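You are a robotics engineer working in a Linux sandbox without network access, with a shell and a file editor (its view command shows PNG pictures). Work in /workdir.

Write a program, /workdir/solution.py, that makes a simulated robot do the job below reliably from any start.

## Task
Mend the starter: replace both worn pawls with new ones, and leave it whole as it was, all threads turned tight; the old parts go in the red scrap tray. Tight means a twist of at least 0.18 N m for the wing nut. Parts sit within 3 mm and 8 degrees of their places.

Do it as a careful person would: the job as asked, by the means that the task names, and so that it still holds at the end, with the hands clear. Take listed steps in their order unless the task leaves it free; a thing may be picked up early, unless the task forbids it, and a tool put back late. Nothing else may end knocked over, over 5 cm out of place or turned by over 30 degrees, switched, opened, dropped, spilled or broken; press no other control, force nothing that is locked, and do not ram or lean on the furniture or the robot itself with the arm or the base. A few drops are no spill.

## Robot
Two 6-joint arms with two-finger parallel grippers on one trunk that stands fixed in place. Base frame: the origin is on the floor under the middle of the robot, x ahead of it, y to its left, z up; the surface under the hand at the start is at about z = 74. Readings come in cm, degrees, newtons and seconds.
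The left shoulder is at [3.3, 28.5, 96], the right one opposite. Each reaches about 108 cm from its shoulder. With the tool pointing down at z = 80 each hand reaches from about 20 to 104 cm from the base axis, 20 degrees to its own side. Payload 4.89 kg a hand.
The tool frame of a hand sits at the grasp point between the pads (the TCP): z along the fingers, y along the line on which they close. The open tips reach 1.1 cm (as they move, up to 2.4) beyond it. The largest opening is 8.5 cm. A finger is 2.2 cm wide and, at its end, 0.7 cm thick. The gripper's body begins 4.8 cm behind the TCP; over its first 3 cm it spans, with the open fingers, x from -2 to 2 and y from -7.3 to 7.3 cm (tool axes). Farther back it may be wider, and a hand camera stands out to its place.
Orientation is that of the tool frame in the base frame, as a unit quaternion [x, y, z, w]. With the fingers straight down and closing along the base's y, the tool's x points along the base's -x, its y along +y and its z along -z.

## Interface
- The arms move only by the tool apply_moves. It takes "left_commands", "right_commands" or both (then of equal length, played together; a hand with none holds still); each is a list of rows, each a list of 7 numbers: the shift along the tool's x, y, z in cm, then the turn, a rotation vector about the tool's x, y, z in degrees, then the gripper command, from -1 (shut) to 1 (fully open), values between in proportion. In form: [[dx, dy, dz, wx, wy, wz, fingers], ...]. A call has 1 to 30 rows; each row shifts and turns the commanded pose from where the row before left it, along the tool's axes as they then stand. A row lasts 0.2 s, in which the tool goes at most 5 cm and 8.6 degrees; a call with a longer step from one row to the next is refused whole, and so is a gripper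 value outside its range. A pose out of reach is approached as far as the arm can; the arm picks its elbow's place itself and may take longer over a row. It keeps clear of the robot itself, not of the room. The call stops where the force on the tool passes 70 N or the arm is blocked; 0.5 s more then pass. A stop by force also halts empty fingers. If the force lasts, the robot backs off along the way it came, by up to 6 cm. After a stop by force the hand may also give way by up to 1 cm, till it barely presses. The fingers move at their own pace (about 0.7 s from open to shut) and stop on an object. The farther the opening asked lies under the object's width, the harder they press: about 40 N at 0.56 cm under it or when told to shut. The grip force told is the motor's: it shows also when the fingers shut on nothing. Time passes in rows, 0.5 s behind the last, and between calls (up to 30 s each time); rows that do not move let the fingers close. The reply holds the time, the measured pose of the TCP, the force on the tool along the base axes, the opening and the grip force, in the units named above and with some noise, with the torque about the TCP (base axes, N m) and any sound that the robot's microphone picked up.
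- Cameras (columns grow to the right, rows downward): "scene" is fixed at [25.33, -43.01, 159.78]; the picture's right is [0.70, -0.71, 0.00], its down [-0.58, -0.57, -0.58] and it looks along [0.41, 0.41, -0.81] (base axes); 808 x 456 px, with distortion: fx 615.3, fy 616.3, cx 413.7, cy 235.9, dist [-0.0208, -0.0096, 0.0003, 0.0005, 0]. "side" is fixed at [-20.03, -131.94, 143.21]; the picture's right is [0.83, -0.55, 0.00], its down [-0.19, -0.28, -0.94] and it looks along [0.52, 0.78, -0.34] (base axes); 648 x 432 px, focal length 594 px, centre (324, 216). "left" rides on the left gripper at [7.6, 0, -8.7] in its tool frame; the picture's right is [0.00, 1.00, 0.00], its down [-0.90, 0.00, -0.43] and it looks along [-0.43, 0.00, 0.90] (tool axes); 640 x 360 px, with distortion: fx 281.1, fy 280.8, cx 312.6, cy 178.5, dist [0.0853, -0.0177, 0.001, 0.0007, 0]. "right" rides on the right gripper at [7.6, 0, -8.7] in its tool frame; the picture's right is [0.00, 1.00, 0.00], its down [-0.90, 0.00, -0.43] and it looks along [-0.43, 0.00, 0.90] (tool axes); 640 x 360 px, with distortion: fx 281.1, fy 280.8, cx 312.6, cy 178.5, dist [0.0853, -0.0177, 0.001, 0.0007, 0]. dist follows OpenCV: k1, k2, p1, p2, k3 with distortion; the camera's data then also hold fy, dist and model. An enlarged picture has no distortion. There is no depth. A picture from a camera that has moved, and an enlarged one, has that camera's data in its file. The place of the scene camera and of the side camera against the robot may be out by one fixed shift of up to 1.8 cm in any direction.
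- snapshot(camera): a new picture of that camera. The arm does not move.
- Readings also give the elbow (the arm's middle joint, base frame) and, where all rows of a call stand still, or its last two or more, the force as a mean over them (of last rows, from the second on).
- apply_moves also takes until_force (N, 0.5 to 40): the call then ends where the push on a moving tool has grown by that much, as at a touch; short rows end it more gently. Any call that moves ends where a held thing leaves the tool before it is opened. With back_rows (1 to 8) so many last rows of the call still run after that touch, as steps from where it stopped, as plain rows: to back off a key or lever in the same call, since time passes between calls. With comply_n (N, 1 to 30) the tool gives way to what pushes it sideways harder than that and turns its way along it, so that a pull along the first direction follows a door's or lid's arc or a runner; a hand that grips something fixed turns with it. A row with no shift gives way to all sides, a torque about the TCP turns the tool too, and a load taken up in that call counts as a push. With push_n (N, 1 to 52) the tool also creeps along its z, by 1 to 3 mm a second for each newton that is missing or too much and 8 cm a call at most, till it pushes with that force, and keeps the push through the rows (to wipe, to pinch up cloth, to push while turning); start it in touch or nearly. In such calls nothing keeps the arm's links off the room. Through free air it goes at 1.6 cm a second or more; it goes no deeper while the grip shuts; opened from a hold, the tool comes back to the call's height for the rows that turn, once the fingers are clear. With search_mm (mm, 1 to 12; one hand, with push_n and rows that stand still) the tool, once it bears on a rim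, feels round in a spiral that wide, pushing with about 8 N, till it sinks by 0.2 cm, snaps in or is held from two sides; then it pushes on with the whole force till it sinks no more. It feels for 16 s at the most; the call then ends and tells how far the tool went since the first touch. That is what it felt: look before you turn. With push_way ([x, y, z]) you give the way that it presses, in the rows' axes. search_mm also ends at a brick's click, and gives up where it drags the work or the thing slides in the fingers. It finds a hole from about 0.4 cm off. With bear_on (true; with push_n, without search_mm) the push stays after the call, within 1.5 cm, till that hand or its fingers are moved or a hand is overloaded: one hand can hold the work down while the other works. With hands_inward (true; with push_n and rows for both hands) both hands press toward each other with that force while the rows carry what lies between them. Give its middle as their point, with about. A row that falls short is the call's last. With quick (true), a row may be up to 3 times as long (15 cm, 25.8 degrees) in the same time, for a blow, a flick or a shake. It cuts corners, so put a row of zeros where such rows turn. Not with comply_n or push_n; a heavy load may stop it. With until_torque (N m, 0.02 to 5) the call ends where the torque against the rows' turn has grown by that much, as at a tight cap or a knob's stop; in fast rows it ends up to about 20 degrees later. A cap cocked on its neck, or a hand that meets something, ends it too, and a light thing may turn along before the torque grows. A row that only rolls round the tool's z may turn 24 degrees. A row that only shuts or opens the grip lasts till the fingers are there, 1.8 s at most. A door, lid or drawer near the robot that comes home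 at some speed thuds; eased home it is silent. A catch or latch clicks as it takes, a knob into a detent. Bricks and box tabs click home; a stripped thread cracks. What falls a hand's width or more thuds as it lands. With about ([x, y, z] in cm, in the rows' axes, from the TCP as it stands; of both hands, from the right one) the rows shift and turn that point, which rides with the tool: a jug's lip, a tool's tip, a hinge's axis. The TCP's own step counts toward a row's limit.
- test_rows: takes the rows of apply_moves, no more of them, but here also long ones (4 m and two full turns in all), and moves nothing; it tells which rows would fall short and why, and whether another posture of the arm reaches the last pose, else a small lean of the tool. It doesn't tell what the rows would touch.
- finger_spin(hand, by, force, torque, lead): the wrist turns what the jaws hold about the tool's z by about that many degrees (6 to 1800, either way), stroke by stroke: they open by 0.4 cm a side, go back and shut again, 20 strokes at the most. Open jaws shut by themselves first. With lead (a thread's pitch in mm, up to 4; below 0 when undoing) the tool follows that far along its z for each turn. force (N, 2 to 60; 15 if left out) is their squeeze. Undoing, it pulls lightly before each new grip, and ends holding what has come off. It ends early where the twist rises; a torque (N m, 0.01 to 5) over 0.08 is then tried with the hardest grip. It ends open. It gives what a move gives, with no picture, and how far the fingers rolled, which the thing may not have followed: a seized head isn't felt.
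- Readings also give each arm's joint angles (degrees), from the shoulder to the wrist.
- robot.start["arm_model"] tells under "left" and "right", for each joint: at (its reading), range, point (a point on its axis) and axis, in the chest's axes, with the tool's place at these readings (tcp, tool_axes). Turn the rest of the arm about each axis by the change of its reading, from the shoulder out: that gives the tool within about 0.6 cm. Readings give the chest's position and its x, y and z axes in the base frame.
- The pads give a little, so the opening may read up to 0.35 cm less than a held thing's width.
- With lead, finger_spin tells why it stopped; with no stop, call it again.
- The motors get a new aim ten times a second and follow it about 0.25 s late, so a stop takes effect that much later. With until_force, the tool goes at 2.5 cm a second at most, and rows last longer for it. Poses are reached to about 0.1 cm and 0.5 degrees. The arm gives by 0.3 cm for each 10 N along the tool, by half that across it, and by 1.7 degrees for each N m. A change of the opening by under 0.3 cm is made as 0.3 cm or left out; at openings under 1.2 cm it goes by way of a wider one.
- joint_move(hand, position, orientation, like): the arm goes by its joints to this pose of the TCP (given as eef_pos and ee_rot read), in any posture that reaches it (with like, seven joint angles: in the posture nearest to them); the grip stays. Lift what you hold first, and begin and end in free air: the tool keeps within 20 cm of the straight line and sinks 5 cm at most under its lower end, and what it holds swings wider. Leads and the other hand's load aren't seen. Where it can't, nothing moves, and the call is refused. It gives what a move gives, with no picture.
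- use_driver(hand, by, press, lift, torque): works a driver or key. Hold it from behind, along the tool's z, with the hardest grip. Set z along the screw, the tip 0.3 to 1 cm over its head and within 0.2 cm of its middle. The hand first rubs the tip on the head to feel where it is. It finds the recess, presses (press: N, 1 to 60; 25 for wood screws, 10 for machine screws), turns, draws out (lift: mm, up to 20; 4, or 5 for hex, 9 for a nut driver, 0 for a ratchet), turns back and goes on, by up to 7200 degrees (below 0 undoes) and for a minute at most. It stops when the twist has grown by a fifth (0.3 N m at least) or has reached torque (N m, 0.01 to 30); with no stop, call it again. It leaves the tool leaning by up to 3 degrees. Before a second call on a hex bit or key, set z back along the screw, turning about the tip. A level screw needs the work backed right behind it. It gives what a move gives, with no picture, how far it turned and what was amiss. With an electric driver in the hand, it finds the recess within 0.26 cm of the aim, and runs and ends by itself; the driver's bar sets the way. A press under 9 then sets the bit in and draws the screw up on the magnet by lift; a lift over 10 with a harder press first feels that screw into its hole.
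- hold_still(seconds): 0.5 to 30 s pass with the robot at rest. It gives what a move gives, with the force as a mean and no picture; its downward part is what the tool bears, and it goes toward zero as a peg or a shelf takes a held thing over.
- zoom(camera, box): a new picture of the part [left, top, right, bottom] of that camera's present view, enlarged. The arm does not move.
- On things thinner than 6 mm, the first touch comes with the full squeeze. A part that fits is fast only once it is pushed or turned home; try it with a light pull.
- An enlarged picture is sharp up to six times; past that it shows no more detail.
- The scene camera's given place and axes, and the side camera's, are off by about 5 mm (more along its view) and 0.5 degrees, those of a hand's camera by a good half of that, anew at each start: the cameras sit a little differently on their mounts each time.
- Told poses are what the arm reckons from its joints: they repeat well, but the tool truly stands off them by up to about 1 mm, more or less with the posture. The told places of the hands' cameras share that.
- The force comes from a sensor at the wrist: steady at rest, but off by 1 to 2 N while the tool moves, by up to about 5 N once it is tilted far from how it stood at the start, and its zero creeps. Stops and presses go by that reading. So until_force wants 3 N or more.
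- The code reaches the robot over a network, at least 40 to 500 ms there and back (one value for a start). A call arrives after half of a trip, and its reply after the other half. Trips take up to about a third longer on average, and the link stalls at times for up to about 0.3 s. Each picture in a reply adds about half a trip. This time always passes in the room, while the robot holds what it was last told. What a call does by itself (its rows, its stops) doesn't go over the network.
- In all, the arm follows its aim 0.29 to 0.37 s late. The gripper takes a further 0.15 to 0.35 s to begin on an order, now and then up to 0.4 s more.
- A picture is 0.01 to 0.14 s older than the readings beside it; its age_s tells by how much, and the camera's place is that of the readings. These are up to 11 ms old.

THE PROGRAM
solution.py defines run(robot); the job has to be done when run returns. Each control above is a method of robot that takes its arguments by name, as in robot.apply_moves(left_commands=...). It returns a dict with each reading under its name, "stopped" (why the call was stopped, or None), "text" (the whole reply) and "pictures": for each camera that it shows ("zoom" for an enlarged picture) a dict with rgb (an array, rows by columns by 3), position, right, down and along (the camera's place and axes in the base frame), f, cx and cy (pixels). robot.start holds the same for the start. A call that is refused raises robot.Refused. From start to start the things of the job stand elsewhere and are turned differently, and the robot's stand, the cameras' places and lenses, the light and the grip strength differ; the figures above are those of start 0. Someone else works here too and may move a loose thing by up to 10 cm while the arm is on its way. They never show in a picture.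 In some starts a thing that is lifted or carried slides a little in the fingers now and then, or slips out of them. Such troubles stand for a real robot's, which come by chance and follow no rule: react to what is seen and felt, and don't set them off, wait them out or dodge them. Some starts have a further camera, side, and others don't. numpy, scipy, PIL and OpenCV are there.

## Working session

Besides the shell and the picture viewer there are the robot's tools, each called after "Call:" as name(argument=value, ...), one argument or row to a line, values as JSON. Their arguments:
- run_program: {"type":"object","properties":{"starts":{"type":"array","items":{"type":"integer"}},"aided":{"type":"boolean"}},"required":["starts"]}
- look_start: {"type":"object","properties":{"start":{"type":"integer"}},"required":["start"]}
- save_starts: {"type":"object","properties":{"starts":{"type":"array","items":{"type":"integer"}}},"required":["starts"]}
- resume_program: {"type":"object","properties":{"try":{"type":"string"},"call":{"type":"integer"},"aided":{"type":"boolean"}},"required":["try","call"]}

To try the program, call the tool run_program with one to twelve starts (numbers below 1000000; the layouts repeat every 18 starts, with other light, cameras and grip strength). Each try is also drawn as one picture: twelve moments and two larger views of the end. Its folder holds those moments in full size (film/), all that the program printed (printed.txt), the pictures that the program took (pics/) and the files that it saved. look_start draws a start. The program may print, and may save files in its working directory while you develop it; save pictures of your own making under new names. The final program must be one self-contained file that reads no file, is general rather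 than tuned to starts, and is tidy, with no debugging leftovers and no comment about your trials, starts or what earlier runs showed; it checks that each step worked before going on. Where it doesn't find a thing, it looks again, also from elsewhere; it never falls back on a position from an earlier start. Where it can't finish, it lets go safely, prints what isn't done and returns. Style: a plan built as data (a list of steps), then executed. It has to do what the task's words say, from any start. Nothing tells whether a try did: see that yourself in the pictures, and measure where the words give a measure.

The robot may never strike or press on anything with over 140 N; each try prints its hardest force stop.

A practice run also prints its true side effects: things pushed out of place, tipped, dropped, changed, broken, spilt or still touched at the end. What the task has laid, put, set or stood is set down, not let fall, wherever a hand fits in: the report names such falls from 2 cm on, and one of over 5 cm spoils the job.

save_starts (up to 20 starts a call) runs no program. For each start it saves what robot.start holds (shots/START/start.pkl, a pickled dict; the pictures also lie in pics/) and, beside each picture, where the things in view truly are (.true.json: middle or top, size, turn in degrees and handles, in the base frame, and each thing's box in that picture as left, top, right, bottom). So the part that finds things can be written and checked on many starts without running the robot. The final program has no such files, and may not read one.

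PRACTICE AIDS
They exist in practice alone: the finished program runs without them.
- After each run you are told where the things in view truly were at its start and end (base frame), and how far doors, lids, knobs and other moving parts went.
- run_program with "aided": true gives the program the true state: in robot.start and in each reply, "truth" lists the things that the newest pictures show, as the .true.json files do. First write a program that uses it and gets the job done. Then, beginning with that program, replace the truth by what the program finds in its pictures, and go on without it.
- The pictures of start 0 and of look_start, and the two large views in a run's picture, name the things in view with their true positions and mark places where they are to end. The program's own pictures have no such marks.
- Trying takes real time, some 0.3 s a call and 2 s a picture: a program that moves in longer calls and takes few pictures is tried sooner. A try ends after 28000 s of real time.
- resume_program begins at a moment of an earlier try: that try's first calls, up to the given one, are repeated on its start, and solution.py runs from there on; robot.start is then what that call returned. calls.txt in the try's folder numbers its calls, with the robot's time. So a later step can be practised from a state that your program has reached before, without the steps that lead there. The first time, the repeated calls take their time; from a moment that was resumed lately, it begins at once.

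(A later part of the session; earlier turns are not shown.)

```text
truly, at the start (base frame, cm): new pawl middle [68.1, -16.7, 74.5], turned 172.0 degrees; new pawl middle [78.1, -19.9, 74.5], turned -7.0 degrees; cam plate middle [75.5, 0.0, 80.0], turned -90.0 degrees; brake spring middle [75.5, 0.0, 81.4], turned -90.0 degrees; wing nut middle [75.5, 0.0, 83.2], turned -90.0 degrees; worn pawl middle [76.5, -2.5, 78.8], turned -90.0 degrees; worn pawl middle [74.5, 2.5, 78.8], turned 90.0 degrees; red scrap tray top [74.6, 24.5, 74.4], turned -60.0 degrees; scrap tray middle [74.6, 24.5, 75.5], turned -60.0 degrees
truly, at the end (base frame, cm): new pawl middle [76.5, -2.5, 78.8], turned -91.0 degrees; new pawl middle [74.4, 2.5, 78.8], turned 89.0 degrees; cam plate middle [75.5, 0.0, 80.0], turned -90.0 degrees; brake spring middle [87.6, 8.1, 74.8], turned 4.0 degrees; wing nut middle [75.5, 0.0, 83.2], turned 128.0 degrees; worn pawl middle [73.3, 23.7, 74.9], turned 23.0 degrees; worn pawl middle [75.9, 25.2, 74.9], turned -150.0 degrees; red scrap tray top [74.6, 24.5, 74.4], turned -60.0 degrees; leaflet middle [103.0, 2.5, 87.3], turned -76.0 degrees; scrap tray middle [74.6, 24.5, 75.5], turned -60.0 degrees
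75.48, 0.01, 85.04] F [0.9, 0.4, -0.2] M [-0.07, 0.11, 0.02] w 5.2 0.2 t 550.9 []
  mv r [75.49  0.   85.05] 122 -> [75.48, 0.02, 85.04] F [1.2, 0.4, 0.0] M [-0.03, 0.11, 0.01] w 1.47 21.7 t 552.8 []
  mv r [7.549e+01 1.000e-02 8.504e+01] -58 -> [75.5, -0.0, 84.99] F [0.8, 0.0, 0.0] M [-0.04, 0.09, 0.05] w 1.47 22.0 t 555.5 []
  mv r [7.549e+01 1.000e-02 8.503e+01] -58 -> [75.48, -0.02, 85.08] F [0.9, 0.2, -0.3] M [-0.03, 0.11, 0.01] w 5.2 0.1 t 557.4 []
  mv r [75.49 -0.   85.04] 122 -> [75.48, -0.02, 85.09] F [0.8, 0.1, -0.2] M [-0.02, 0.1, 0.02] w 5.2 0.1 t 560.0 []
  mv r [75.5   0.   84.99] 122 -> [75.48, -0.0, 84.98] F [1.0, 0.3, -0.4] M [-0.04, 0.12, 0.02] w 5.2 0.1 t 561.0 []
  mv r [75.49  0.   84.99] 122 -> [75.49, -0.0, 84.97] F [1.3, 0.3, -0.1] M [-0.03, 0.09, 0.02] w 1.47 21.0 t 562.9 []
  mv r [75.49  0.   84.98] -58 -> [75.5, 0.0, 84.91] F [0.8, 0.3, -2.3] M [-0.04, 0.07, 0.03] w 1.47 21.8 t 569.4 []
  mv r [75.49  0.   84.96] -58 -> [75.51, 0.0, 85.01] F [1.0, 0.1, 0.1] M [-0.03, 0.12, 0.02] w 5.2 0.1 t 572.2 []
  mv r [75.5   0.   84.97] 122 -> [75.51, 0.01, 85.02] F [0.9, 0.4, -0.2] M [-0.07, 0.12, 0.03] w 5.2 0.2 t 574.7 []
  mv r [75.5   0.   84.92] 122 -> [75.5, 0.01, 84.92] F [0.9, 0.3, -0.4] M [-0.05, 0.11, 0.03] w 5.2 0.1 t 575.8 []
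  mv r [75.5   0.   84.92] 122 -> [75.5, 0.02, 84.91] F [-2.1, -0.8, 0.5] M [-0.04, 0.14, 0.03] w 1.47 21.3 t 578.1 []
  mv r [7.550e+01 1.000e-02 8.492e+01] -58 -> [75.52, -0.01, 84.87] F [0.2, -0.1, -0.1] M [-0.03, 0.13, 0.0] w 1.52 21.9 t 583.7 ['stopped in row 23 (right hand): the torque grew by the amount asked; the commanded pose is now the measured on']
INHAND turned wing nut [ 0.02 -0.01  1.67] -177 0 w 1.52
NUT 11 [75.5, 0.0, 83.2] 129.0 0
[-0.05, 0.13, 0.02]
  mv r [ 7.552e+01 -1.000e-02  8.487e+01] -56 -> [75.52, -0.01, 84.87] F [1.0, 0.0, -0.5] M [0.0, 0.11, 0.26] w 1.52 21.5 t 587.0 []
  mv r [ 7.552e+01 -1.000e-02  8.487e+01] -58 -> [75.52, -0.01, 84.87] F [0.7, 0.2, 0.1] M [-0.02, 0.08, 0.22] w 1.52 22.2 t 588.3 []
  mv r [ 7.552e+01 -1.000e-02  8.487e+01] -60 -> [75.5, 0.01, 84.82] F [1.3, 0.2, -0.2] M [-0.04, 0.15, 0.21] w 1.56 22.1 t 589.6 []
  mv r [75.51 -0.   84.86] -62 -> [75.5, 0.01, 84.82] F [0.5, 0.1, 0.1] M [-0.03, 0.04, 0.21] w 1.56 21.8 t 590.9 []
  mv r [75.51  0.   84.84] -62 -> [75.5, 0.01, 84.83] F [0.7, 0.3, 0.3] M [-0.05, 0.08, 0.03] w 5.29 0.1 t 593.2 []
  mv r [75.51  0.   95.  ] -62 -> [75.5, 0.02, 95.03] F [0.8, 0.1, -0.1] M [-0.03, 0.09, 0.01] w 5.29 0.0 t 594.7 []

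start 5: the program ran to its end; ended at 165 s after 88 calls; force stops 0; side effects: starter nut is still touched; picture: runs/010_start5/film.png
truly, at the start (base frame, cm): new pawl middle [70.1, -3.0, 74.5], turned 146.0 degrees; new pawl middle [71.9, -8.8, 74.5], turned -32.0 degrees; cam plate middle [80.5, 10.0, 80.0], turned -90.0 degrees; brake spring middle [80.5, 10.0, 81.4], turned -90.0 degrees; wing nut middle [80.5, 10.0, 83.2], turned -90.0 degrees; worn pawl middle [81.5, 7.5, 78.8], turned -90.0 degrees; worn pawl middle [79.5, 12.5, 78.8], turned 90.0 degrees; red scrap tray top [70.6, 37.9, 74.4], turned -116.0 degrees; scrap tray middle [70.6, 37.9, 75.5], turned -116.0 degrees
truly, at the end (base frame, cm): new pawl middle [70.1, -3.0, 74.5], turned 146.0 degrees; new pawl middle [71.9, -8.8, 74.5], turned -32.0 degrees; cam plate middle [80.5, 10.0, 80.0], turned -90.0 degrees; brake spring middle [80.5, 10.0, 81.4], turned -90.0 degrees; wing nut middle [62.5, 10.1, 75.0], turned -18.0 degrees; worn pawl middle [81.5, 7.5, 78.8], turned -90.0 degrees; worn pawl middle [79.5, 12.5, 78.8], turned 90.0 degrees; red scrap tray top [70.6, 37.9, 74.4], turned -116.0 degrees; scrap tray middle [70.6, 37.9, 75.5], turned -116.0 degrees; leaflet middle [101.6, 0.0, 87.3], turned -96.0 degrees
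.99] F [0.1, -0.3, -0.2] M [0.06, 0.01, -0.01] w 1.47 27.0 t 158.2 []
  mv l [62.51 10.04 77.86] -18 -> [62.5, 10.05, 78.29] F [-0.7, 0.0, 0.7] M [0.0, -0.1, 0.0] w 0.0 17.0 t 160.1 ['stopped in row 4 (left hand): the held thing left the tool; the commanded pose is now the measured one']
STOP stopped in row 4 (left hand): the held thing left the tool; the commanded pose is now the measured one
time_s: 163.7
left_eef_pos: [62.5, 10.05, 78.3]
left_ee_rot: [0.153, 0.988, -0.002, 0.001]
left_contact_force: [-1.5, 0.2, -0.4]
left_mean force: [-0.85, 0.07, -0.19]
left_moment: [-0.03, -0.21, 0.0]
left_width: 0.0
left_gripper_force: 21.4
left_joint angles: [17.5, 36.9, 0.0, 97.7, 134.8, 89.8, -0.1]
left_elbow: [30.11, 33.69, 130.0]
right_eef_pos: [44.98, -42.03, 99.98]
right_ee_rot: [0.0, 1.0, 0.0, -0.001]
right_contact_force: [-0.7, -0.2, -0.1]
right_mean force: [-0.75, 0.01, -0.13]
right_moment: [0.04, -0.1, 0.01]
right_width: 8.51
right_gripper_force: 0.1
right_joint angles: [-20.2, -14.1, 0.0, 123.5, 109.3, 90.0, -20.1]
right_elbow: [-3.49, -37.79, 137.21]
chest position: [0.02, -0.0, 96.0]
chest axes: [[1.0, 0.0, 0.0], [0.0, 1.0, 0.0], [0.0, 0.0, 1.0]]
[('new pawl', [70.1, -3.0, 74.5], 146.0, 0), ('new pawl', [71.9, -8.8, 74.5], -32.0, 0), ('cam plate', [80.5, 10.0, 80.0], -90.0, 0), ('brake spring', [80.5, 10.0, 81.4], -90.0, 0), ('wing nut', [62.5, 10.1, 75.0], -18.0, 0), ('worn pawl', [81.5, 7.5, 78.8], -90.0, 0), ('worn pawl', [79.5, 12.5, 78.8], 90.0, 0), ('red scrap tray', None, -116.0, None), ('scrap tray', [70.6, 37.9, 75.5], -116.0, 0), ('leaflet', [101.6, 0.0, 87.3], -96.0, 0)]
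[('new pawl', [70.1, -3.0, 74.5], 146.0, 0), ('new pawl', [71.9, -8.8, 74.5], -32.0, 0), ('cam plate', [80.5, 10.0, 80.0], -90.0, 0), ('brake spring', [80.5, 10.0, 81.4], -90.0, 0), ('wing nut', [62.5, 10.1, 75.0], -18.0, 0), ('worn pawl', [81.5, 7.5, 78.8], -90.0, 0), ('worn pawl', [79.5, 12.5, 78.8], 90.0, 0), ('red scrap tray', None, -116.0, None), ('scrap tray', [70.6, 37.9, 75.5], -116.0, 0), ('leaflet', [101.6, 0.0, 87.3], -96.0, 0)]
[('new pawl', [70.1, -3.0, 74.5], 146.0, 0), ('new pawl', [71.9, -8.8, 74.5], -32.0, 0), ('cam plate', [80.5, 10.0, 80.0], -90.0, 0), ('brake spring', [80.5, 10.0, 81.4], -90.0, 0), ('wing nut', [62.5, 10.1, 75.0], -18.0, 0), ('worn pawl', [81.5, 7.5, 78.8], -90.0, 0), ('worn pawl', [79.5, 12.5, 78.8], 90.0, 0), ('red scrap tray', None, -116.0, None), ('scrap tray', [70.6, 37.9, 75.5], -116.0, 0), ('leaflet', [101.6, 0.0, 87.3], -96.0, 0)]

start 6: the program ran to its end; ended at 354 s after 220 calls; force stops 0; side effects: none; picture: runs/010_start6/film.png
truly, at the start (base frame, cm): new pawl middle [58.8, -25.6, 74.5], turned 48.0 degrees; new pawl middle [52.6, -26.3, 74.5], turned 173.0 degrees; cam plate middle [70.5, -5.0, 80.0], turned -90.0 degrees; brake spring middle [70.5, -5.0, 81.4], turned -90.0 degrees; wing nut middle [70.5, -5.0, 83.2], turned -90.0 degrees; worn pawl middle [71.5, -7.5, 78.8], turned -90.0 degrees; worn pawl middle [69.5, -2.5, 78.8], turned 90.0 degrees; red scrap tray top [75.3, 20.6, 74.4], turned -107.0 degrees; scrap tray middle [75.3, 20.6, 75.5], turned -107.0 degrees
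truly, at the end (base frame, cm): new pawl middle [71.6, -7.5, 78.8], turned -91.0 degrees; new pawl middle [47.9, -22.2, 74.5], turned 140.0 degrees; cam plate middle [52.5, -13.0, 74.7], turned -89.0 degrees; brake spring middle [70.6, -23.0, 74.8], turned -105.0 degrees; wing nut middle [52.4, -5.1, 75.0], turned 25.0 degrees; worn pawl middle [73.9, 21.0, 74.9], turned -17.0 degrees; worn pawl middle [76.9, 20.2, 74.9], turned 163.0 degrees; red scrap tray top [75.3, 20.6, 74.4], turned -107.0 degrees; scrap tray middle [75.3, 20.6, 75.5], turned -107.0 degrees
[-0.07 -0.02  2.12] -180 0 w 3.35
  mv r [ 45.37 -24.27  87.  ] -8 -> [45.38, -24.28, 86.99] F [0.5, -0.4, 0.2] M [0.06, 0.07, 0.02] w 3.35 22.1 t 347.1 []
  mv r [69.45 -2.5  87.  ] -90 -> [52.63, -17.73, 86.95] F [-0.3, -0.7, -0.1] M [0.08, -0.05, 0.03] w 0.0 18.0 t 348.7 ['heard: thud', 'stopped in row 4 (right hand): the held thing left the tool; the commanded pose is now the measured one']
STOP stopped in row 4 (right hand): the held thing left the tool; the commanded pose is now the measured one
time_s: 352.4
left_eef_pos: [45.07, 42.14, 100.04]
left_ee_rot: [0.002, 1.0, -0.001, -0.001]
left_contact_force: [0.1, 0.0, -0.7]
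left_mean force: [0.09, -0.23, -0.48]
left_moment: [0.0, 0.04, 0.0]
left_width: 4.56
left_gripper_force: 0.1
left_joint angles: [-20.3, -14.0, 0.0, 123.3, 109.3, 90.0, -20.5]
left_elbow: [-3.41, 37.8, 137.19]
right_eef_pos: [52.63, -17.75, 86.94]
right_ee_rot: [0.278, 0.961, -0.003, -0.004]
right_contact_force: [-0.1, 0.3, 0.5]
right_mean force: [0.0, 0.28, 0.45]
right_moment: [-0.08, -0.01, 0.04]
right_width: 0.0
right_gripper_force: 17.8
right_joint angles: [12.7, 15.6, 0.0, 115.4, 130.5, 90.1, 45.1]
right_elbow: [16.99, -38.81, 136.91]
chest position: [0.01, 0.01, 95.99]
chest axes: [[1.0, 0.0, 0.0], [0.0, 1.0, 0.0], [0.0, 0.0, 1.0]]
[('new pawl', [71.6, -7.5, 78.8], -91.0, 0), ('new pawl', [47.9, -22.2, 74.5], 140.0, 0), ('cam plate', [52.5, -13.0, 74.7], -89.0, 0), ('brake spring', [70.6, -23.0, 74.8], -105.0, 0), ('wing nut', [52.4, -5.1, 75.0], 25.0, 0), ('worn pawl', [73.9, 21.0, 74.9], -17.0, 0), ('worn pawl', [76.9, 20.2, 74.9], 163.0, 0), ('red scrap tray', None, -107.0, None), ('scrap tray', [75.3, 20.6, 75.5], -107.0, 0)]
[('new pawl', [71.6, -7.5, 78.8], -91.0, 0), ('new pawl', [47.9, -22.2, 74.5], 140.0, 0), ('cam plate', [52.5, -13.0, 74.7], -89.0, 0), ('brake spring', [70.6, -23.0, 74.8], -105.0, 0), ('wing nut', [52.4, -5.1, 75.0], 25.0, 0), ('worn pawl', [73.9, 21.0, 74.9], -17.0, 0), ('worn pawl', [76.9, 20.2, 74.9], 163.0, 0), ('red scrap tray', None, -107.0, None), ('scrap tray', [75.3, 20.6, 75.5], -107.0, 0)]
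[('new pawl', [71.6, -7.5, 78.8], -91.0, 0), ('new pawl', [47.9, -22.2, 74.5], 140.0, 0), ('cam plate', [52.5, -13.0, 74.7], -89.0, 0), ('brake spring', [70.6, -23.0, 74.8], -105.0, 0), ('wing nut', [52.4, -5.1, 75.0], 25.0, 0), ('worn pawl', [73.9, 21.0, 74.9], -17.0, 0), ('worn pawl', [76.9, 20.2, 74.9], 163.0, 0), ('red scrap tray', None, -107.0, None), ('scrap tray', [75.3, 20.6, 75.5], -107.0, 0)]

start 7: the program crashed; ended at 241 s after 155 calls; force stops 0; side effects: none; picture: runs/010_start7/film.png
truly, at the start (base frame, cm): new pawl middle [70.5, -22.2, 74.5], turned 171.0 degrees; new pawl middle [75.2, -45.2, 74.5], turned -164.0 degrees; cam plate middle [85.5, -10.0, 80.0], turned -90.0 degrees; brake spring middle [85.5, -10.0, 81.4], turned -90.0 degrees; wing nut middle [85.5, -10.0, 83.2], turned -90.0 degrees; worn pawl middle [86.5, -12.5, 78.8], turned -90.0 degrees; worn pawl middle [84.5, -7.5, 78.8], turned 90.0 degrees; red scrap tray top [99.2, 16.6, 74.4], turned -82.0 degrees
truly, at the end (base frame, cm): new pawl middle [70.5, -22.2, 74.5], turned 171.0 degrees; new pawl middle [75.2, -45.2, 74.5], turned -164.0 degrees; cam plate middle [67.5, -2.0, 74.7], turned -80.0 degrees; brake spring middle [85.5, -27.9, 74.8], turned -102.0 degrees; wing nut middle [67.4, -10.0, 75.0], turned 16.0 degrees; worn pawl middle [75.6, 7.9, 74.5], turned -154.0 degrees; worn pawl middle [84.5, -7.5, 78.8], turned 90.0 degrees; red scrap tray top [99.2, 16.6, 74.4], turned -82.0 degrees; scrap tray middle [99.2, 16.6, 75.5], turned -82.0 degrees; leaflet middle [109.4, -18.2, 87.3], turned -84.0 degrees
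6] M [0.07, -0.14, 0.0] w 3.4 0.1 t 214.2 []
  mv r [ 86.55 -12.5   87.  ] 11 -> [86.51, -12.57, 86.95] F [-0.7, -0.2, 1.3] M [0.01, -0.1, 0.01] w 4.49 0.0 t 216.5 []
  mv r [ 86.54 -12.52  87.  ] 11 -> [86.5, -12.55, 86.97] F [-0.7, 0.1, 1.2] M [-0.03, -0.1, 0.01] w 4.49 0.0 t 217.7 []
  mv r [ 86.5 -12.5  87. ] 90 -> [86.48, -12.55, 86.97] F [-0.2, -0.5, 1.2] M [0.07, -0.02, 0.0] w 4.49 0.0 t 220.4 []
  mv r [ 86.49 -12.52  86.5 ] 90 -> [86.49, -12.51, 86.52] F [-0.3, 0.6, 0.5] M [-0.08, -0.01, 0.01] w 4.49 0.1 t 221.3 []
  mv r [ 86.49 -12.51  80.88] 90 -> [86.49, -12.51, 80.86] F [-0.2, -0.4, 0.2] M [0.06, -0.02, 0.02] w 4.49 0.0 t 224.6 []
  mv r [ 86.49 -12.51  80.87] 90 -> [86.53, -12.52, 80.89] F [1.3, -1.2, 0.8] M [0.12, -0.03, 0.02] w 3.32 26.6 t 226.4 []
INHAND gripped worn pawl [-0.02  0.04  2.09] 179 0 w 3.32
  mv r [ 86.5  -12.51  87.  ] 90 -> [86.48, -12.51, 86.94] F [-1.0, 0.1, 0.0] M [-0.02, -0.14, -0.01] w 3.32 26.8 t 228.7 []
INHAND lifted worn pawl [-0.01  0.09  2.14] 179 0 w 3.32
  mv r [ 86.5  -12.51  87.  ] 90 -> [86.49, -12.5, 86.93] F [-1.0, 0.2, -0.1] M [-0.03, -0.12, 0.0] w 3.32 26.8 t 229.7 []
  mv r [75.5  8.  87. ] 27 -> [75.56, 7.96, 86.98] F [-0.6, -0.1, -0.3] M [0.03, -0.09, 0.02] w 3.32 26.6 t 233.0 []
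  mv r [75.52  7.99 77.88] 27 -> [75.57, 7.92, 77.83] F [-0.3, -0.3, 0.9] M [0.04, -0.03, 0.03] w 3.32 27.0 t 234.6 []
INHAND arrived worn pawl [-0.02 -0.03  2.13] 179 0 w 3.32
  mv r [75.53  7.97 76.08] 27 -> [75.6, 7.92, 76.68] F [-0.4, -0.2, 1.8] M [0.02, -0.05, 0.04] w 3.32 27.0 t 237.5 ['stopped in row 11 (right hand): the force on the tool changed by as much as was asked; the commanded pose now ']
  mv r [75.6   7.92 76.68] 27 -> [75.59, 7.92, 76.68] F [-0.6, 0.1, 1.3] M [-0.02, -0.08, 0.04] w 4.52 0.1 t 239.3 []
  mv r [75.6   7.92 81.  ] 27 -> [75.58, 7.9, 80.98] F [-0.8, -0.2, 0.0] M [0.02, -0.1, -0.01] w 4.52 0.0 t 240.7 []
Traceback (most recent call last):
  File "solution.py", line 79, in run
    try: job(robot)
         ~~~^^^^^^^
  File "solution.py", line 199, in job
    A = use(hand_for(tp)); pick(A, 'worn pawl', p, TABLE)
  File "solution.py", line 92, in use
    B = H['left' if A.side == 'right' else 'right']
                    ^^^^^^
AttributeError: 'NoneType' object has no attribute 'side'

start 8: the program ran to its end; ended at 259 s after 169 calls; force stops 0; side effects: none; picture: runs/010_start8/film.png
truly, at the start (base frame, cm): new pawl middle [73.4, -27.4, 74.5], turned -16.0 degrees; new pawl middle [62.8, -7.6, 74.5], turned -144.0 degrees; cam plate middle [80.5, -10.0, 80.0], turned -90.0 degrees; brake spring middle [80.5, -10.0, 81.4], turned -90.0 degrees; wing nut middle [80.5, -10.0, 83.2], turned -90.0 degrees; worn pawl middle [81.5, -12.5, 78.8], turned -90.0 degrees; worn pawl middle [79.5, -7.5, 78.8], turned 90.0 degrees; red scrap tray top [80.9, 23.3, 74.4], turned -114.0 degrees; scrap tray middle [80.9, 23.3, 75.5], turned -114.0 degrees
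truly, at the end (base frame, cm): new pawl middle [73.4, -27.4, 74.5], turned -16.0 degrees; new pawl middle [62.8, -7.6, 74.5], turned -144.0 degrees; cam plate middle [74.5, 7.9, 74.7], turned -76.0 degrees; brake spring middle [62.5, -15.9, 74.8], turned -91.0 degrees; wing nut middle [82.5, -28.0, 75.0], turned 0.0 degrees; worn pawl middle [82.5, 26.9, 74.9], turned 53.0 degrees; worn pawl middle [79.5, -7.5, 78.8], turned 90.0 degrees; red scrap tray top [80.9, 23.3, 74.4], turned -114.0 degrees; scrap tray middle [80.9, 23.3, 75.5], turned -114.0 degrees
l [80.91 23.3  87.  ] -4 -> [80.92, 23.26, 86.95] F [0.2, -0.6, -0.7] M [0.09, 0.03, -0.01] w 3.36 44.9 t 252.8 []
  mv l [79.53 23.91 87.  ] -24 -> [79.56, 23.95, 87.03] F [0.9, -0.7, -0.7] M [0.12, 0.12, -0.01] w 3.36 45.1 t 254.1 []
  mv l [79.54 23.92 78.28] -24 -> [79.51, 23.88, 78.26] F [1.1, -0.7, -0.5] M [0.12, 0.12, 0.01] w 0.0 35.8 t 255.4 ['stopped in row 3 (left hand): the held thing left the tool; the commanded pose is now the measured one']
STOP stopped in row 3 (left hand): the held thing left the tool; the commanded pose is now the measured one
time_s: 259.0
left_eef_pos: [79.52, 23.86, 78.29]
left_ee_rot: [0.205, 0.979, 0.002, 0.0]
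left_contact_force: [1.1, -0.5, -0.7]
left_mean force: [1.08, -0.51, -0.58]
left_moment: [0.09, 0.13, 0.01]
left_width: 0.0
left_gripper_force: 35.9
left_joint angles: [3.7, 48.5, 0.0, 75.0, 123.6, 90.1, -20.0]
left_elbow: [37.7, 39.2, 124.09]
right_eef_pos: [44.87, -41.99, 100.05]
right_ee_rot: [0.002, 1.0, -0.002, 0.001]
right_contact_force: [-0.3, -1.0, 0.3]
right_mean force: [-0.19, -0.93, 0.43]
right_moment: [0.12, -0.05, 0.0]
right_width: 4.51
right_gripper_force: 0.0
right_joint angles: [-20.0, -14.4, 0.0, 123.7, 109.5, 90.2, -19.8]
right_elbow: [-3.7, -37.72, 137.22]
chest position: [-0.01, 0.0, 96.0]
chest axes: [[1.0, 0.0, 0.0], [0.0, 1.0, 0.0], [0.0, 0.0, 1.0]]
[('new pawl', [73.4, -27.4, 74.5], -16.0, 0), ('new pawl', [62.8, -7.6, 74.5], -144.0, 0), ('cam plate', [74.5, 7.9, 74.7], -76.0, 0), ('brake spring', [62.5, -15.9, 74.8], -91.0, 0), ('wing nut', [82.5, -28.0, 75.0], 0.0, 0), ('worn pawl', [82.5, 26.9, 74.9], 53.0, 0), ('worn pawl', [79.5, -7.5, 78.8], 90.0, 0), ('red scrap tray', None, -114.0, None), ('scrap tray', [80.9, 23.3, 75.5], -114.0, 0)]
[('new pawl', [73.4, -27.4, 74.5], -16.0, 0), ('new pawl', [62.8, -7.6, 74.5], -144.0, 0), ('cam plate', [74.5, 7.9, 74.7], -76.0, 0), ('brake spring', [62.5, -15.9, 74.8], -91.0, 0), ('wing nut', [82.5, -28.0, 75.0], 0.0, 0), ('worn pawl', [82.5, 26.9, 74.9], 53.0, 0), ('red scrap tray', None, -114.0, None), ('scrap tray', [80.9, 23.3, 75.5], -114.0, 0)]
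[('new pawl', [73.4, -27.4, 74.5], -16.0, 0), ('new pawl', [62.8, -7.6, 74.5], -144.0, 0), ('cam plate', [74.5, 7.9, 74.7], -76.0, 0), ('brake spring', [62.5, -15.9, 74.8], -91.0, 0), ('wing nut', [82.5, -28.0, 75.0], 0.0, 0), ('worn pawl', [82.5, 26.9, 74.9], 53.0, 0), ('worn pawl', [79.5, -7.5, 78.8], 90.0, 0), ('red scrap tray', None, -114.0, None), ('scrap tray', [80.9, 23.3, 75.5], -114.0, 0)]

start 9: the program ran to its end; ended at 551 s after 343 calls; force stops 0; side effects: none; picture: runs/010_start9/film.png
truly, at the start (base frame, cm): new pawl middle [59.4, -20.0, 74.5], turned 121.0 degrees; new pawl middle [43.5, -17.2, 74.5], turned 85.0 degrees; cam plate middle [65.5, -5.0, 80.0], turned -90.0 degrees; brake spring middle [65.5, -5.0, 81.4], turned -90.0 degrees; wing nut middle [65.5, -5.0, 83.2], turned -90.0 degrees; worn pawl middle [66.5, -7.5, 78.8], turned -90.0 degrees; worn pawl middle [64.5, -2.5, 78.8], turned 90.0 degrees; red scrap tray top [79.3, 14.7, 74.4], turned -76.0 degrees; leaflet middle [91.5, -18.4, 87.3], turned -99.0 degrees; scrap tray middle [79.3, 14.7, 75.5], turned -76.0 degrees
truly, at the end (base frame, cm): new pawl middle [66.5, -7.4, 78.8], turned -90.0 degrees; new pawl middle [64.5, -2.5, 78.8], turned 89.0 degrees; cam plate middle [65.6, -5.0, 80.0], turned -90.0 degrees; brake spring middle [65.5, -4.9, 81.4], turned -91.0 degrees; wing nut middle [65.5, -5.0, 83.2], turned 129.0 degrees; worn pawl middle [77.8, 14.3, 74.9], turned 13.0 degrees; worn pawl middle [80.8, 15.0, 74.9], turned -166.0 degrees; red scrap tray top [79.3, 14.7, 74.4], turned -76.0 degrees; leaflet middle [91.5, -18.4, 87.3], turned -99.0 degrees; scrap tray middle [79.3, 14.7, 75.5], turned -76.0 degrees
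 w 5.2 0.1 t 508.6 []
  mv r [65.5  -5.   85.05] 121 -> [65.52, -5.05, 85.12] F [-0.1, 0.5, -0.1] M [-0.08, -0.02, 0.01] w 5.2 0.1 t 509.6 []
  mv r [65.51 -5.01 85.07] 121 -> [65.56, -5.03, 85.12] F [2.3, 1.9, 0.1] M [-0.12, 0.01, -0.01] w 1.48 25.6 t 511.6 []
  mv r [65.51 -5.01 85.07] -59 -> [65.51, -4.94, 85.06] F [3.0, 4.9, -0.2] M [-0.04, 0.09, 0.03] w 1.48 26.1 t 514.2 []
  mv r [65.51 -5.01 85.07] -59 -> [65.51, -4.94, 85.06] F [0.2, 0.4, -0.4] M [-0.06, 0.02, 0.0] w 5.2 0.1 t 516.4 []
  mv r [65.51 -4.99 85.07] 121 -> [65.51, -5.07, 85.08] F [-0.1, 0.0, -0.5] M [0.0, -0.03, 0.0] w 5.2 0.1 t 518.8 []
  mv r [65.5  -5.   84.99] 121 -> [65.45, -4.98, 84.95] F [0.4, 0.4, -0.3] M [-0.06, 0.04, 0.0] w 5.2 0.0 t 519.8 []
  mv r [65.48 -4.99 84.98] 121 -> [65.53, -4.97, 84.98] F [2.8, 2.1, -0.1] M [-0.03, 0.01, 0.01] w 1.48 25.7 t 521.6 []
  mv r [65.48 -4.99 84.98] -59 -> [65.52, -4.98, 84.92] F [3.5, 3.1, -0.2] M [-0.07, -0.12, 0.05] w 1.48 25.9 t 527.0 []
  mv r [65.48 -4.99 84.98] -59 -> [65.52, -4.97, 84.92] F [-0.5, 0.6, 0.1] M [-0.09, -0.08, 0.02] w 5.2 0.0 t 529.2 []
  mv r [65.5  -4.99 84.96] 121 -> [65.5, -4.97, 84.97] F [0.0, 0.0, 0.2] M [-0.01, -0.02, -0.01] w 5.2 0.1 t 531.6 []
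  mv r [65.5  -5.   84.92] 121 -> [65.5, -4.97, 84.97] F [0.1, 0.1, 0.1] M [-0.02, -0.01, 0.0] w 5.2 0.1 t 532.6 []
  mv r [65.5  -4.99 84.94] 121 -> [65.53, -4.96, 84.98] F [2.1, 1.0, 0.0] M [0.01, 0.02, 0.0] w 1.48 25.7 t 534.6 []
  mv r [65.51 -4.98 84.95] -59 -> [65.53, -4.96, 84.92] F [1.9, 0.6, 0.4] M [-0.08, 0.04, -0.03] w 1.48 25.9 t 540.1 ['stopped in row 23 (right hand): the torque grew by the amount asked; the commanded pose is now the measured on']
INHAND turned wing nut [-0.02 -0.05  1.72] -178 0 w 1.48
NUT 11 [65.5, -5.0, 83.2] 129.0 0
[-0.03, -0.03, 0.0]
  mv r [65.53 -4.96 84.92] -55 -> [65.51, -4.94, 84.92] F [-0.7, 0.8, 0.8] M [-0.12, -0.04, 0.25] w 1.52 26.1 t 543.2 []
  mv r [65.52 -4.95 84.92] -57 -> [65.52, -4.95, 84.92] F [0.6, 1.0, 0.1] M [-0.1, 0.03, 0.2] w 1.52 25.6 t 544.4 []
  mv r [65.52 -4.95 84.92] -59 -> [65.52, -4.95, 84.92] F [0.2, 0.8, 0.5] M [-0.13, 0.06, 0.16] w 1.52 25.8 t 545.7 []
  mv r [65.52 -4.95 84.92] -61 -> [65.52, -4.95, 84.92] F [-0.1, 0.7, 0.6] M [-0.06, -0.13, 0.17] w 1.56 25.2 t 546.9 []
  mv r [65.52 -4.95 84.92] -61 -> [65.52, -4.95, 84.92] F [-0.3, 0.6, 0.6] M [-0.09, -0.06, 0.0] w 5.24 0.0 t 549.0 []
  mv r [65.52 -4.95 95.  ] -61 -> [65.5, -4.98, 95.02] F [0.8, 0.6, 0.6] M [-0.09, 0.09, 0.0] w 5.24 0.0 t 550.4 []

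start 10: the program ran to its end; ended at 320 s after 184 calls; force stops 0; side effects: none; picture: runs/010_start10/film.png
truly, at the start (base frame, cm): new pawl middle [79.9, -1.8, 74.5], turned 100.0 degrees; new pawl middle [65.7, -8.8, 74.5], turned -21.0 degrees; cam plate middle [75.5, 10.0, 80.0], turned -90.0 degrees; brake spring middle [75.5, 10.0, 81.4], turned -90.0 degrees; wing nut middle [75.5, 10.0, 83.2], turned -90.0 degrees; worn pawl middle [76.5, 7.5, 78.8], turned -90.0 degrees; worn pawl middle [74.5, 12.5, 78.8], turned 90.0 degrees; red scrap tray top [73.8, 31.5, 74.4], turned -118.0 degrees; scrap tray middle [73.8, 31.5, 75.5], turned -118.0 degrees
truly, at the end (base frame, cm): new pawl middle [79.9, -1.8, 74.5], turned 100.0 degrees; new pawl middle [65.7, -8.8, 74.5], turned -21.0 degrees; cam plate middle [57.6, 18.1, 74.7], turned -87.0 degrees; brake spring middle [57.5, 2.1, 74.8], turned -101.0 degrees; wing nut middle [57.6, 10.1, 75.0], turned -19.0 degrees; worn pawl middle [72.6, 32.2, 74.9], turned -28.0 degrees; worn pawl middle [75.3, 30.8, 74.9], turned 151.0 degrees; red scrap tray top [73.8, 31.5, 74.4], turned -118.0 degrees; leaflet middle [97.2, 6.5, 87.3], turned -99.0 degrees; scrap tray middle [73.8, 31.5, 75.5], turned -118.0 degrees
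l [79.87 -1.79 76.68] -80 -> [79.91, -1.78, 77.4] F [-1.1, -0.6, 0.8] M [0.02, -0.06, 0.01] w 4.52 0.0 t 314.9 ['stopped in row 7 (left hand): the force on the tool changed by as much as was asked; the commanded pose now li']
STOP stopped in row 7 (left hand): the force on the tool changed by as much as was asked; the commanded pose now lies on the row's line, as far along as the tool got
time_s: 318.6
left_eef_pos: [79.89, -1.82, 77.43]
left_ee_rot: [0.642, 0.767, 0.001, -0.001]
left_contact_force: [0.4, 0.2, 1.6]
left_mean force: [0.32, 0.22, 1.76]
left_moment: [0.05, -0.15, -0.01]
left_width: 4.52
left_gripper_force: 1.0
left_joint angles: [21.7, 63.5, 0.0, 46.3, 109.7, 90.2, -58.2]
left_elbow: [41.09, 27.29, 114.99]
right_eef_pos: [44.99, -42.01, 99.99]
right_ee_rot: [0.0, 1.0, 0.001, 0.001]
right_contact_force: [0.3, 0.5, 0.3]
right_mean force: [0.13, 0.4, 0.33]
right_moment: [-0.05, 0.07, 0.0]
right_width: 8.53
right_gripper_force: 0.0
right_joint angles: [-20.2, -14.2, 0.0, 123.6, 109.5, 89.9, -20.2]
right_elbow: [-3.5, -37.79, 137.2]
chest position: [0.01, -0.0, 96.01]
chest axes: [[1.0, 0.0, 0.0001], [0.0, 1.0, 0.0], [-0.0001, 0.0, 1.0]]
[('new pawl', [79.9, -1.8, 74.5], 100.0, 0), ('new pawl', [65.7, -8.8, 74.5], -21.0, 0), ('cam plate', [57.6, 18.1, 74.7], -87.0, 0), ('brake spring', [57.5, 2.1, 74.8], -101.0, 0), ('wing nut', [57.6, 10.1, 75.0], -19.0, 0), ('worn pawl', [72.6, 32.2, 74.9], -28.0, 0), ('worn pawl', [75.3, 30.8, 74.9], 151.0, 0), ('red scrap tray', None, -118.0, None), ('leaflet', [97.2, 6.5, 87.3], -99.0, 0), ('scrap tray', [73.8, 31.5, 75.5], -118.0, 0)]
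[('new pawl', [79.9, -1.8, 74.5], 100.0, 0), ('new pawl', [65.7, -8.8, 74.5], -21.0, 0), ('cam plate', [57.6, 18.1, 74.7], -87.0, 0), ('brake spring', [57.5, 2.1, 74.8], -101.0, 0), ('wing nut', [57.6, 10.1, 75.0], -19.0, 0), ('worn pawl', [72.6, 32.2, 74.9], -28.0, 0), ('worn pawl', [75.3, 30.8, 74.9], 151.0, 0), ('red scrap tray', None, -118.0, None), ('leaflet', [97.2, 6.5, 87.3], -99.0, 0), ('scrap tray', [73.8, 31.5, 75.5], -118.0, 0)]
[('new pawl', [79.9, -1.8, 74.5], 100.0, 0), ('new pawl', [65.7, -8.8, 74.5], -21.0, 0), ('cam plate', [57.6, 18.1, 74.7], -87.0, 0), ('brake spring', [57.5, 2.1, 74.8], -101.0, 0), ('wing nut', [57.6, 10.1, 75.0], -19.0, 0), ('worn pawl', [72.6, 32.2, 74.9], -28.0, 0), ('worn pawl', [75.3, 30.8, 74.9], 151.0, 0), ('red scrap tray', None, -118.0, None), ('leaflet', [97.2, 6.5, 87.3], -99.0, 0), ('scrap tray', [73.8, 31.5, 75.5], -118.0, 0)]

start 11: the program ran to its end; ended at 404 s after 245 calls; force stops 0; side effects: none; picture: runs/010_start11/film.png
truly, at the start (base frame, cm): new pawl middle [89.0, -19.2, 74.5], turned 147.0 degrees; new pawl middle [74.7, -12.8, 74.5], turned -14.0 degrees; cam plate middle [85.5, -5.0, 80.0], turned -90.0 degrees; brake spring middle [85.5, -5.0, 81.4], turned -90.0 degrees; wing nut middle [85.5, -5.0, 83.2], turned -90.0 degrees; worn pawl middle [86.5, -7.5, 78.8], turned -90.0 degrees; worn pawl middle [84.5, -2.5, 78.8], turned 90.0 degrees; red scrap tray top [87.7, 15.6, 74.4], turned -108.0 degrees; scrap tray middle [87.7, 15.6, 75.5], turned -108.0 degrees
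truly, at the end (base frame, cm): new pawl middle [86.6, -7.5, 78.8], turned -90.0 degrees; new pawl middle [74.7, -12.8, 74.5], turned -14.0 degrees; cam plate middle [67.5, 3.1, 74.7], turned -80.0 degrees; brake spring middle [81.5, -23.0, 74.8], turned -102.0 degrees; wing nut middle [67.6, -4.9, 75.0], turned 20.0 degrees; worn pawl middle [86.4, 16.1, 74.9], turned 161.0 degrees; worn pawl middle [89.0, 15.2, 74.9], turned -18.0 degrees; red scrap tray top [87.7, 15.6, 74.4], turned -108.0 degrees; scrap tray middle [87.7, 15.6, 75.5], turned -108.0 degrees; leaflet middle [109.3, -11.8, 87.3], turned -89.0 degrees
12.82  76.68] -14 -> [74.74, -12.79, 77.32] F [0.1, -0.4, 1.9] M [-0.04, -0.13, 0.0] w 4.52 0.0 t 398.8 ['stopped in row 7 (right hand): the force on the tool changed by as much as was asked; the commanded pose now l']
STOP stopped in row 7 (right hand): the force on the tool changed by as much as was asked; the commanded pose now lies on the row's line, as far along as the tool got
time_s: 402.6
left_eef_pos: [45.12, 42.23, 99.86]
left_ee_rot: [0.003, 1.0, -0.002, 0.001]
left_contact_force: [0.5, 0.5, 0.1]
left_mean force: [0.47, 0.44, 0.06]
left_moment: [-0.07, 0.08, 0.03]
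left_width: 4.56
left_gripper_force: 0.0
left_joint angles: [-20.5, -13.9, 0.0, 123.5, 109.7, 89.8, -20.8]
left_elbow: [-3.32, 37.8, 137.3]
right_eef_pos: [74.72, -12.77, 77.33]
right_ee_rot: [0.12, 0.993, 0.001, -0.001]
right_contact_force: [0.2, 0.0, 1.8]
right_mean force: [0.31, -0.2, 1.85]
right_moment: [-0.04, -0.09, 0.01]
right_width: 4.56
right_gripper_force: 0.1
right_joint angles: [12.7, 48.1, 0.0, 77.6, 125.6, 89.9, 26.5]
right_elbow: [36.68, -34.4, 124.4]
chest position: [-0.02, -0.0, 96.0]
chest axes: [[1.0, 0.0, 0.0], [0.0, 1.0, 0.0], [0.0, 0.0, 1.0]]
[('new pawl', [86.6, -7.5, 78.8], -90.0, 0), ('new pawl', [74.7, -12.8, 74.5], -14.0, 0), ('cam plate', [67.5, 3.1, 74.7], -80.0, 0), ('brake spring', [81.5, -23.0, 74.8], -102.0, 0), ('wing nut', [67.6, -4.9, 75.0], 20.0, 0), ('worn pawl', [86.4, 16.1, 74.9], 161.0, 0), ('worn pawl', [89.0, 15.2, 74.9], -18.0, 0), ('red scrap tray', None, -108.0, None), ('scrap tray', [87.7, 15.6, 75.5], -108.0, 0), ('leaflet', [109.3, -11.8, 87.3], -89.0, 0)]
[('new pawl', [86.6, -7.5, 78.8], -90.0, 0), ('new pawl', [74.7, -12.8, 74.5], -14.0, 0), ('cam plate', [67.5, 3.1, 74.7], -80.0, 0), ('brake spring', [81.5, -23.0, 74.8], -102.0, 0), ('wing nut', [67.6, -4.9, 75.0], 20.0, 0), ('worn pawl', [86.4, 16.1, 74.9], 161.0, 0), ('worn pawl', [89.0, 15.2, 74.9], -18.0, 0), ('red scrap tray', None, -108.0, None), ('scrap tray', [87.7, 15.6, 75.5], -108.0, 0), ('leaflet', [109.3, -11.8, 87.3], -89.0, 0)]
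[('new pawl', [86.6, -7.5, 78.8], -90.0, 0), ('new pawl', [74.7, -12.8, 74.5], -14.0, 0), ('cam plate', [67.5, 3.1, 74.7], -80.0, 0), ('brake spring', [81.5, -23.0, 74.8], -102.0, 0), ('wing nut', [67.6, -4.9, 75.0], 20.0, 0), ('worn pawl', [86.4, 16.1, 74.9], 161.0, 0), ('worn pawl', [89.0, 15.2, 74.9], -18.0, 0), ('red scrap tray', None, -108.0, None), ('scrap tray', [87.7, 15.6, 75.5], -108.0, 0), ('leaflet', [109.3, -11.8, 87.3], -89.0, 0)]

start 12: the program ran to its end; ended at 520 s after 344 calls; force stops 0; side effects: none; picture: runs/010_start12/film.png
truly, at the start (base frame, cm): new pawl middle [57.2, -15.8, 74.5], turned 53.0 degrees; new pawl middle [59.0, -32.8, 74.5], turned -112.0 degrees; cam plate middle [65.5, 0.0, 80.0], turned -90.0 degrees; brake spring middle [65.5, 0.0, 81.4], turned -90.0 degrees; wing nut middle [65.5, 0.0, 83.2], turned -90.0 degrees; worn pawl middle [66.5, -2.5, 78.8], turned -90.0 degrees; worn pawl middle [64.5, 2.5, 78.8], turned 90.0 degrees; red scrap tray top [59.2, 25.5, 74.4], turned -63.0 degrees; scrap tray middle [59.2, 25.5, 75.5], turned -63.0 degrees
truly, at the end (base frame, cm): new pawl middle [66.6, -2.5, 78.8], turned -90.0 degrees; new pawl middle [64.5, 2.5, 78.8], turned 90.0 degrees; cam plate middle [65.5, 0.0, 80.0], turned -90.0 degrees; brake spring middle [65.5, 0.1, 81.4], turned -91.0 degrees; wing nut middle [65.5, 0.0, 83.2], turned 134.0 degrees; worn pawl middle [58.0, 24.8, 74.9], turned 27.0 degrees; worn pawl middle [60.6, 26.2, 74.9], turned -154.0 degrees; red scrap tray top [59.2, 25.5, 74.4], turned -63.0 degrees; leaflet middle [89.5, -1.3, 87.3], turned -93.0 degrees; scrap tray middle [59.2, 25.5, 75.5], turned -63.0 degrees
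6] 125 -> [65.48, 0.02, 85.06] F [0.4, 0.1, -0.5] M [0.01, 0.06, 0.0] w 1.48 20.7 t 481.3 []
  mv r [6.549e+01 1.000e-02 8.506e+01] -55 -> [65.5, -0.02, 84.99] F [0.2, 0.3, -0.4] M [-0.08, 0.01, 0.02] w 1.48 21.1 t 483.8 []
  mv r [65.49 -0.   85.04] -55 -> [65.53, -0.04, 85.09] F [0.3, 0.2, -0.9] M [-0.03, 0.03, -0.01] w 5.21 0.0 t 485.8 []
  mv r [ 6.550e+01 -1.000e-02  8.506e+01] 125 -> [65.5, -0.0, 85.06] F [-0.1, 0.2, -0.4] M [-0.04, -0.02, 0.0] w 5.21 0.0 t 488.1 []
  mv r [65.5   0.   84.99] 125 -> [65.48, 0.02, 84.98] F [0.4, 1.0, -0.7] M [-0.15, 0.06, 0.01] w 5.21 0.1 t 489.1 []
  mv r [6.549e+01 1.000e-02 8.499e+01] 125 -> [65.48, 0.01, 84.97] F [-0.4, 0.1, -0.7] M [-0.05, -0.01, 0.01] w 1.48 20.2 t 491.0 []
  mv r [6.549e+01 1.000e-02 8.498e+01] -55 -> [65.51, -0.01, 84.9] F [-0.2, -0.3, -2.7] M [0.07, -0.02, 0.01] w 1.48 21.0 t 497.3 []
  mv r [6.549e+01 1.000e-02 8.498e+01] -55 -> [65.52, -0.03, 84.99] F [-0.5, 0.2, -0.9] M [-0.03, -0.07, 0.0] w 5.21 0.0 t 499.9 []
  mv r [65.5  -0.   84.98] 125 -> [65.5, 0.0, 85.0] F [-0.9, -0.3, -0.3] M [0.04, -0.12, 0.0] w 5.21 0.0 t 502.4 []
  mv r [65.5   0.   84.92] 125 -> [65.49, 0.01, 84.91] F [-0.4, -0.8, -0.5] M [0.11, -0.06, 0.0] w 5.21 0.0 t 503.3 []
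  mv r [65.5   0.   84.92] 125 -> [65.48, 0.01, 84.91] F [-1.2, -0.8, -0.9] M [0.06, -0.08, -0.01] w 1.48 20.8 t 505.1 []
  mv r [6.549e+01 1.000e-02 8.492e+01] -55 -> [65.5, -0.01, 84.87] F [-0.3, -0.1, -0.2] M [0.0, 0.0, 0.03] w 1.51 20.3 t 510.4 ['stopped in row 23 (right hand): the torque grew by the amount asked; the commanded pose is now the measured on']
INHAND turned wing nut [0.01 0.01 1.67] -176 0 w 1.51
NUT 11 [65.5, 0.0, 83.2] 135.0 0
[-0.07, 0.06, 0.06]
  mv r [ 6.550e+01 -1.000e-02  8.487e+01] -51 -> [65.5, -0.01, 84.87] F [-0.7, -0.5, 0.0] M [0.07, -0.07, 0.21] w 1.51 20.5 t 513.3 []
  mv r [ 6.550e+01 -1.000e-02  8.487e+01] -53 -> [65.5, -0.01, 84.87] F [0.2, 0.2, -0.3] M [-0.04, 0.03, 0.19] w 1.51 21.0 t 514.4 []
  mv r [ 6.550e+01 -1.000e-02  8.487e+01] -55 -> [65.5, -0.01, 84.87] F [-0.3, -0.5, 0.1] M [0.05, -0.02, 0.17] w 1.56 20.3 t 515.6 []
  mv r [ 6.550e+01 -1.000e-02  8.487e+01] -57 -> [65.5, -0.01, 84.87] F [-0.2, 0.1, 0.3] M [-0.05, 0.04, 0.15] w 1.56 20.4 t 516.7 []
  mv r [ 6.550e+01 -1.000e-02  8.487e+01] -57 -> [65.5, -0.01, 84.87] F [0.0, 0.2, 0.1] M [-0.04, -0.02, 0.0] w 5.16 0.0 t 518.9 []
  mv r [ 6.55e+01 -1.00e-02  9.50e+01] -57 -> [65.54, -0.01, 95.05] F [-0.7, -0.3, 0.2] M [0.04, -0.09, 0.0] w 5.16 0.0 t 520.2 []
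```

```bash
cd /workdir; ls runs
```

```text
002_start0
003_start0
004_start0
005_start0
006_start0
007_start0
008_start0
009_start0
010_start1
010_start10
010_start11
010_start12
010_start2
010_start3
010_start4
010_start5
010_start6
010_start7
010_start8
010_start9
```

```bash
cd /workdir; for s in 1 2 3 4 5 6 7 8 9 10 11 12; do echo "== $s"; python3 - $s <<'E'
import sys,re
out=[]
for l in open(f'runs/010_start{sys.argv[1]}/printed.txt'):
    m=re.match(r'INHAND (\w+) (\w+ \w+) \[(.*)\] (\S+) (\S+) w (\S+)',l)
    if m:
        tag,name,rel,yaw,tilt,w=m.groups(); rel=[float(v) for v in rel.split()]
        if tag=='gripped' or not out or out[-1][0]!=name: out.append([name,rel,int(yaw),[]])
        r0,y0=out[-1][1:3]; d=[round(a-b,1) for a,b in zip(rel,r0)]; dy=(int(yaw)-y0+90)%180-90
        if (max(map(abs,d))>0.2 or abs(dy)>2 or int(tilt)>1) and tag!='turned': out[-1][3].append((tag,d,dy,tilt,w))
    elif l.startswith(('MOVED','SEAT2','STOP')) or 'heard' in l or (l.startswith('SEAT') and abs(float(l.split()[-1]))>0.15): print('   ',l.strip()[:100] if 'heard' not in l else l.strip()[:30]+l.strip()[-130:-50])
print('   carries',len(out))
for o in out:
    if o[3]: print('   ',o[0],o[3])
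E
done
```

```text
== 1
    STOP stopped in row 12 (left hand): the held thing left the tool; the commanded pose is now the meas
   carries 4
== 2
    MOVED new pawl [ 51.1 -19.3  74.5] [46.9, -15.1, 74.6]
    MOVED new pawl [ 46.9 -15.1  74.6] [44.8, -13.1, 74.5]
    SEAT new pawl 0.91
    SEAT2 new pawl -0.05
   carries 10
== 3
    mv l [69.4 38.2 87. ] 9 -> [69t 254.1 ['heard: thud', 'stopped in row 13 (left hand): the held thing left the 
    STOP stopped in row 13 (left hand): the held thing left the tool; the commanded pose is now the meas
   carries 5
== 4
    SEAT brake spring 2.77
    SEAT2 brake spring 2.68
   carries 10
    wing nut [('arrived', [0.0, 0.0, 0.3], 0, '0', '1.47')]
    brake spring [('arrived', [-2.1, 0.0, 1.2], 24, '90', '0.87')]
    worn pawl [('arrived', [0.1, 0.1, 0.0], -6, '0', '3.24')]
    brake spring [('gripped', [0.0, 0.0, 0.0], 0, '90', '1.45'), ('lifted', [0.0, 0.0, -0.1], 0, '90', '1.45'), ('arrived', [0.0, -0.1, -0.0], 0, '90', '1.45'), ('above', [-0.0, 0.0, -0.0], 0, '90', '1.45')]
== 5
    STOP stopped in row 4 (left hand): the held thing left the tool; the commanded pose is now the measu
   carries 1
== 6
    MOVED new pawl [ 52.6 -26.3  74.5] [46.7, -24.7, 74.6]
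    MOVED new pawl [ 46.7 -24.7  74.6] [45.4, -24.3, 74.5]
    mv r [69.45 -2.5  87.  ] -90 -t 348.7 ['heard: thud', 'stopped in row 4 (right hand): the held thing left the 
    STOP stopped in row 4 (right hand): the held thing left the tool; the commanded pose is now the meas
   carries 7
    cam plate [('arrived', [0.1, -0.0, 0.0], 3, '0', '2.2')]
== 7
   carries 4
== 8
    STOP stopped in row 3 (left hand): the held thing left the tool; the commanded pose is now the measu
   carries 5
== 9
   carries 10
== 10
    STOP stopped in row 7 (left hand): the force on the tool changed by as much as was asked; the comman
   carries 5
== 11
    STOP stopped in row 7 (right hand): the force on the tool changed by as much as was asked; the comma
   carries 8
== 12
   carries 10
```

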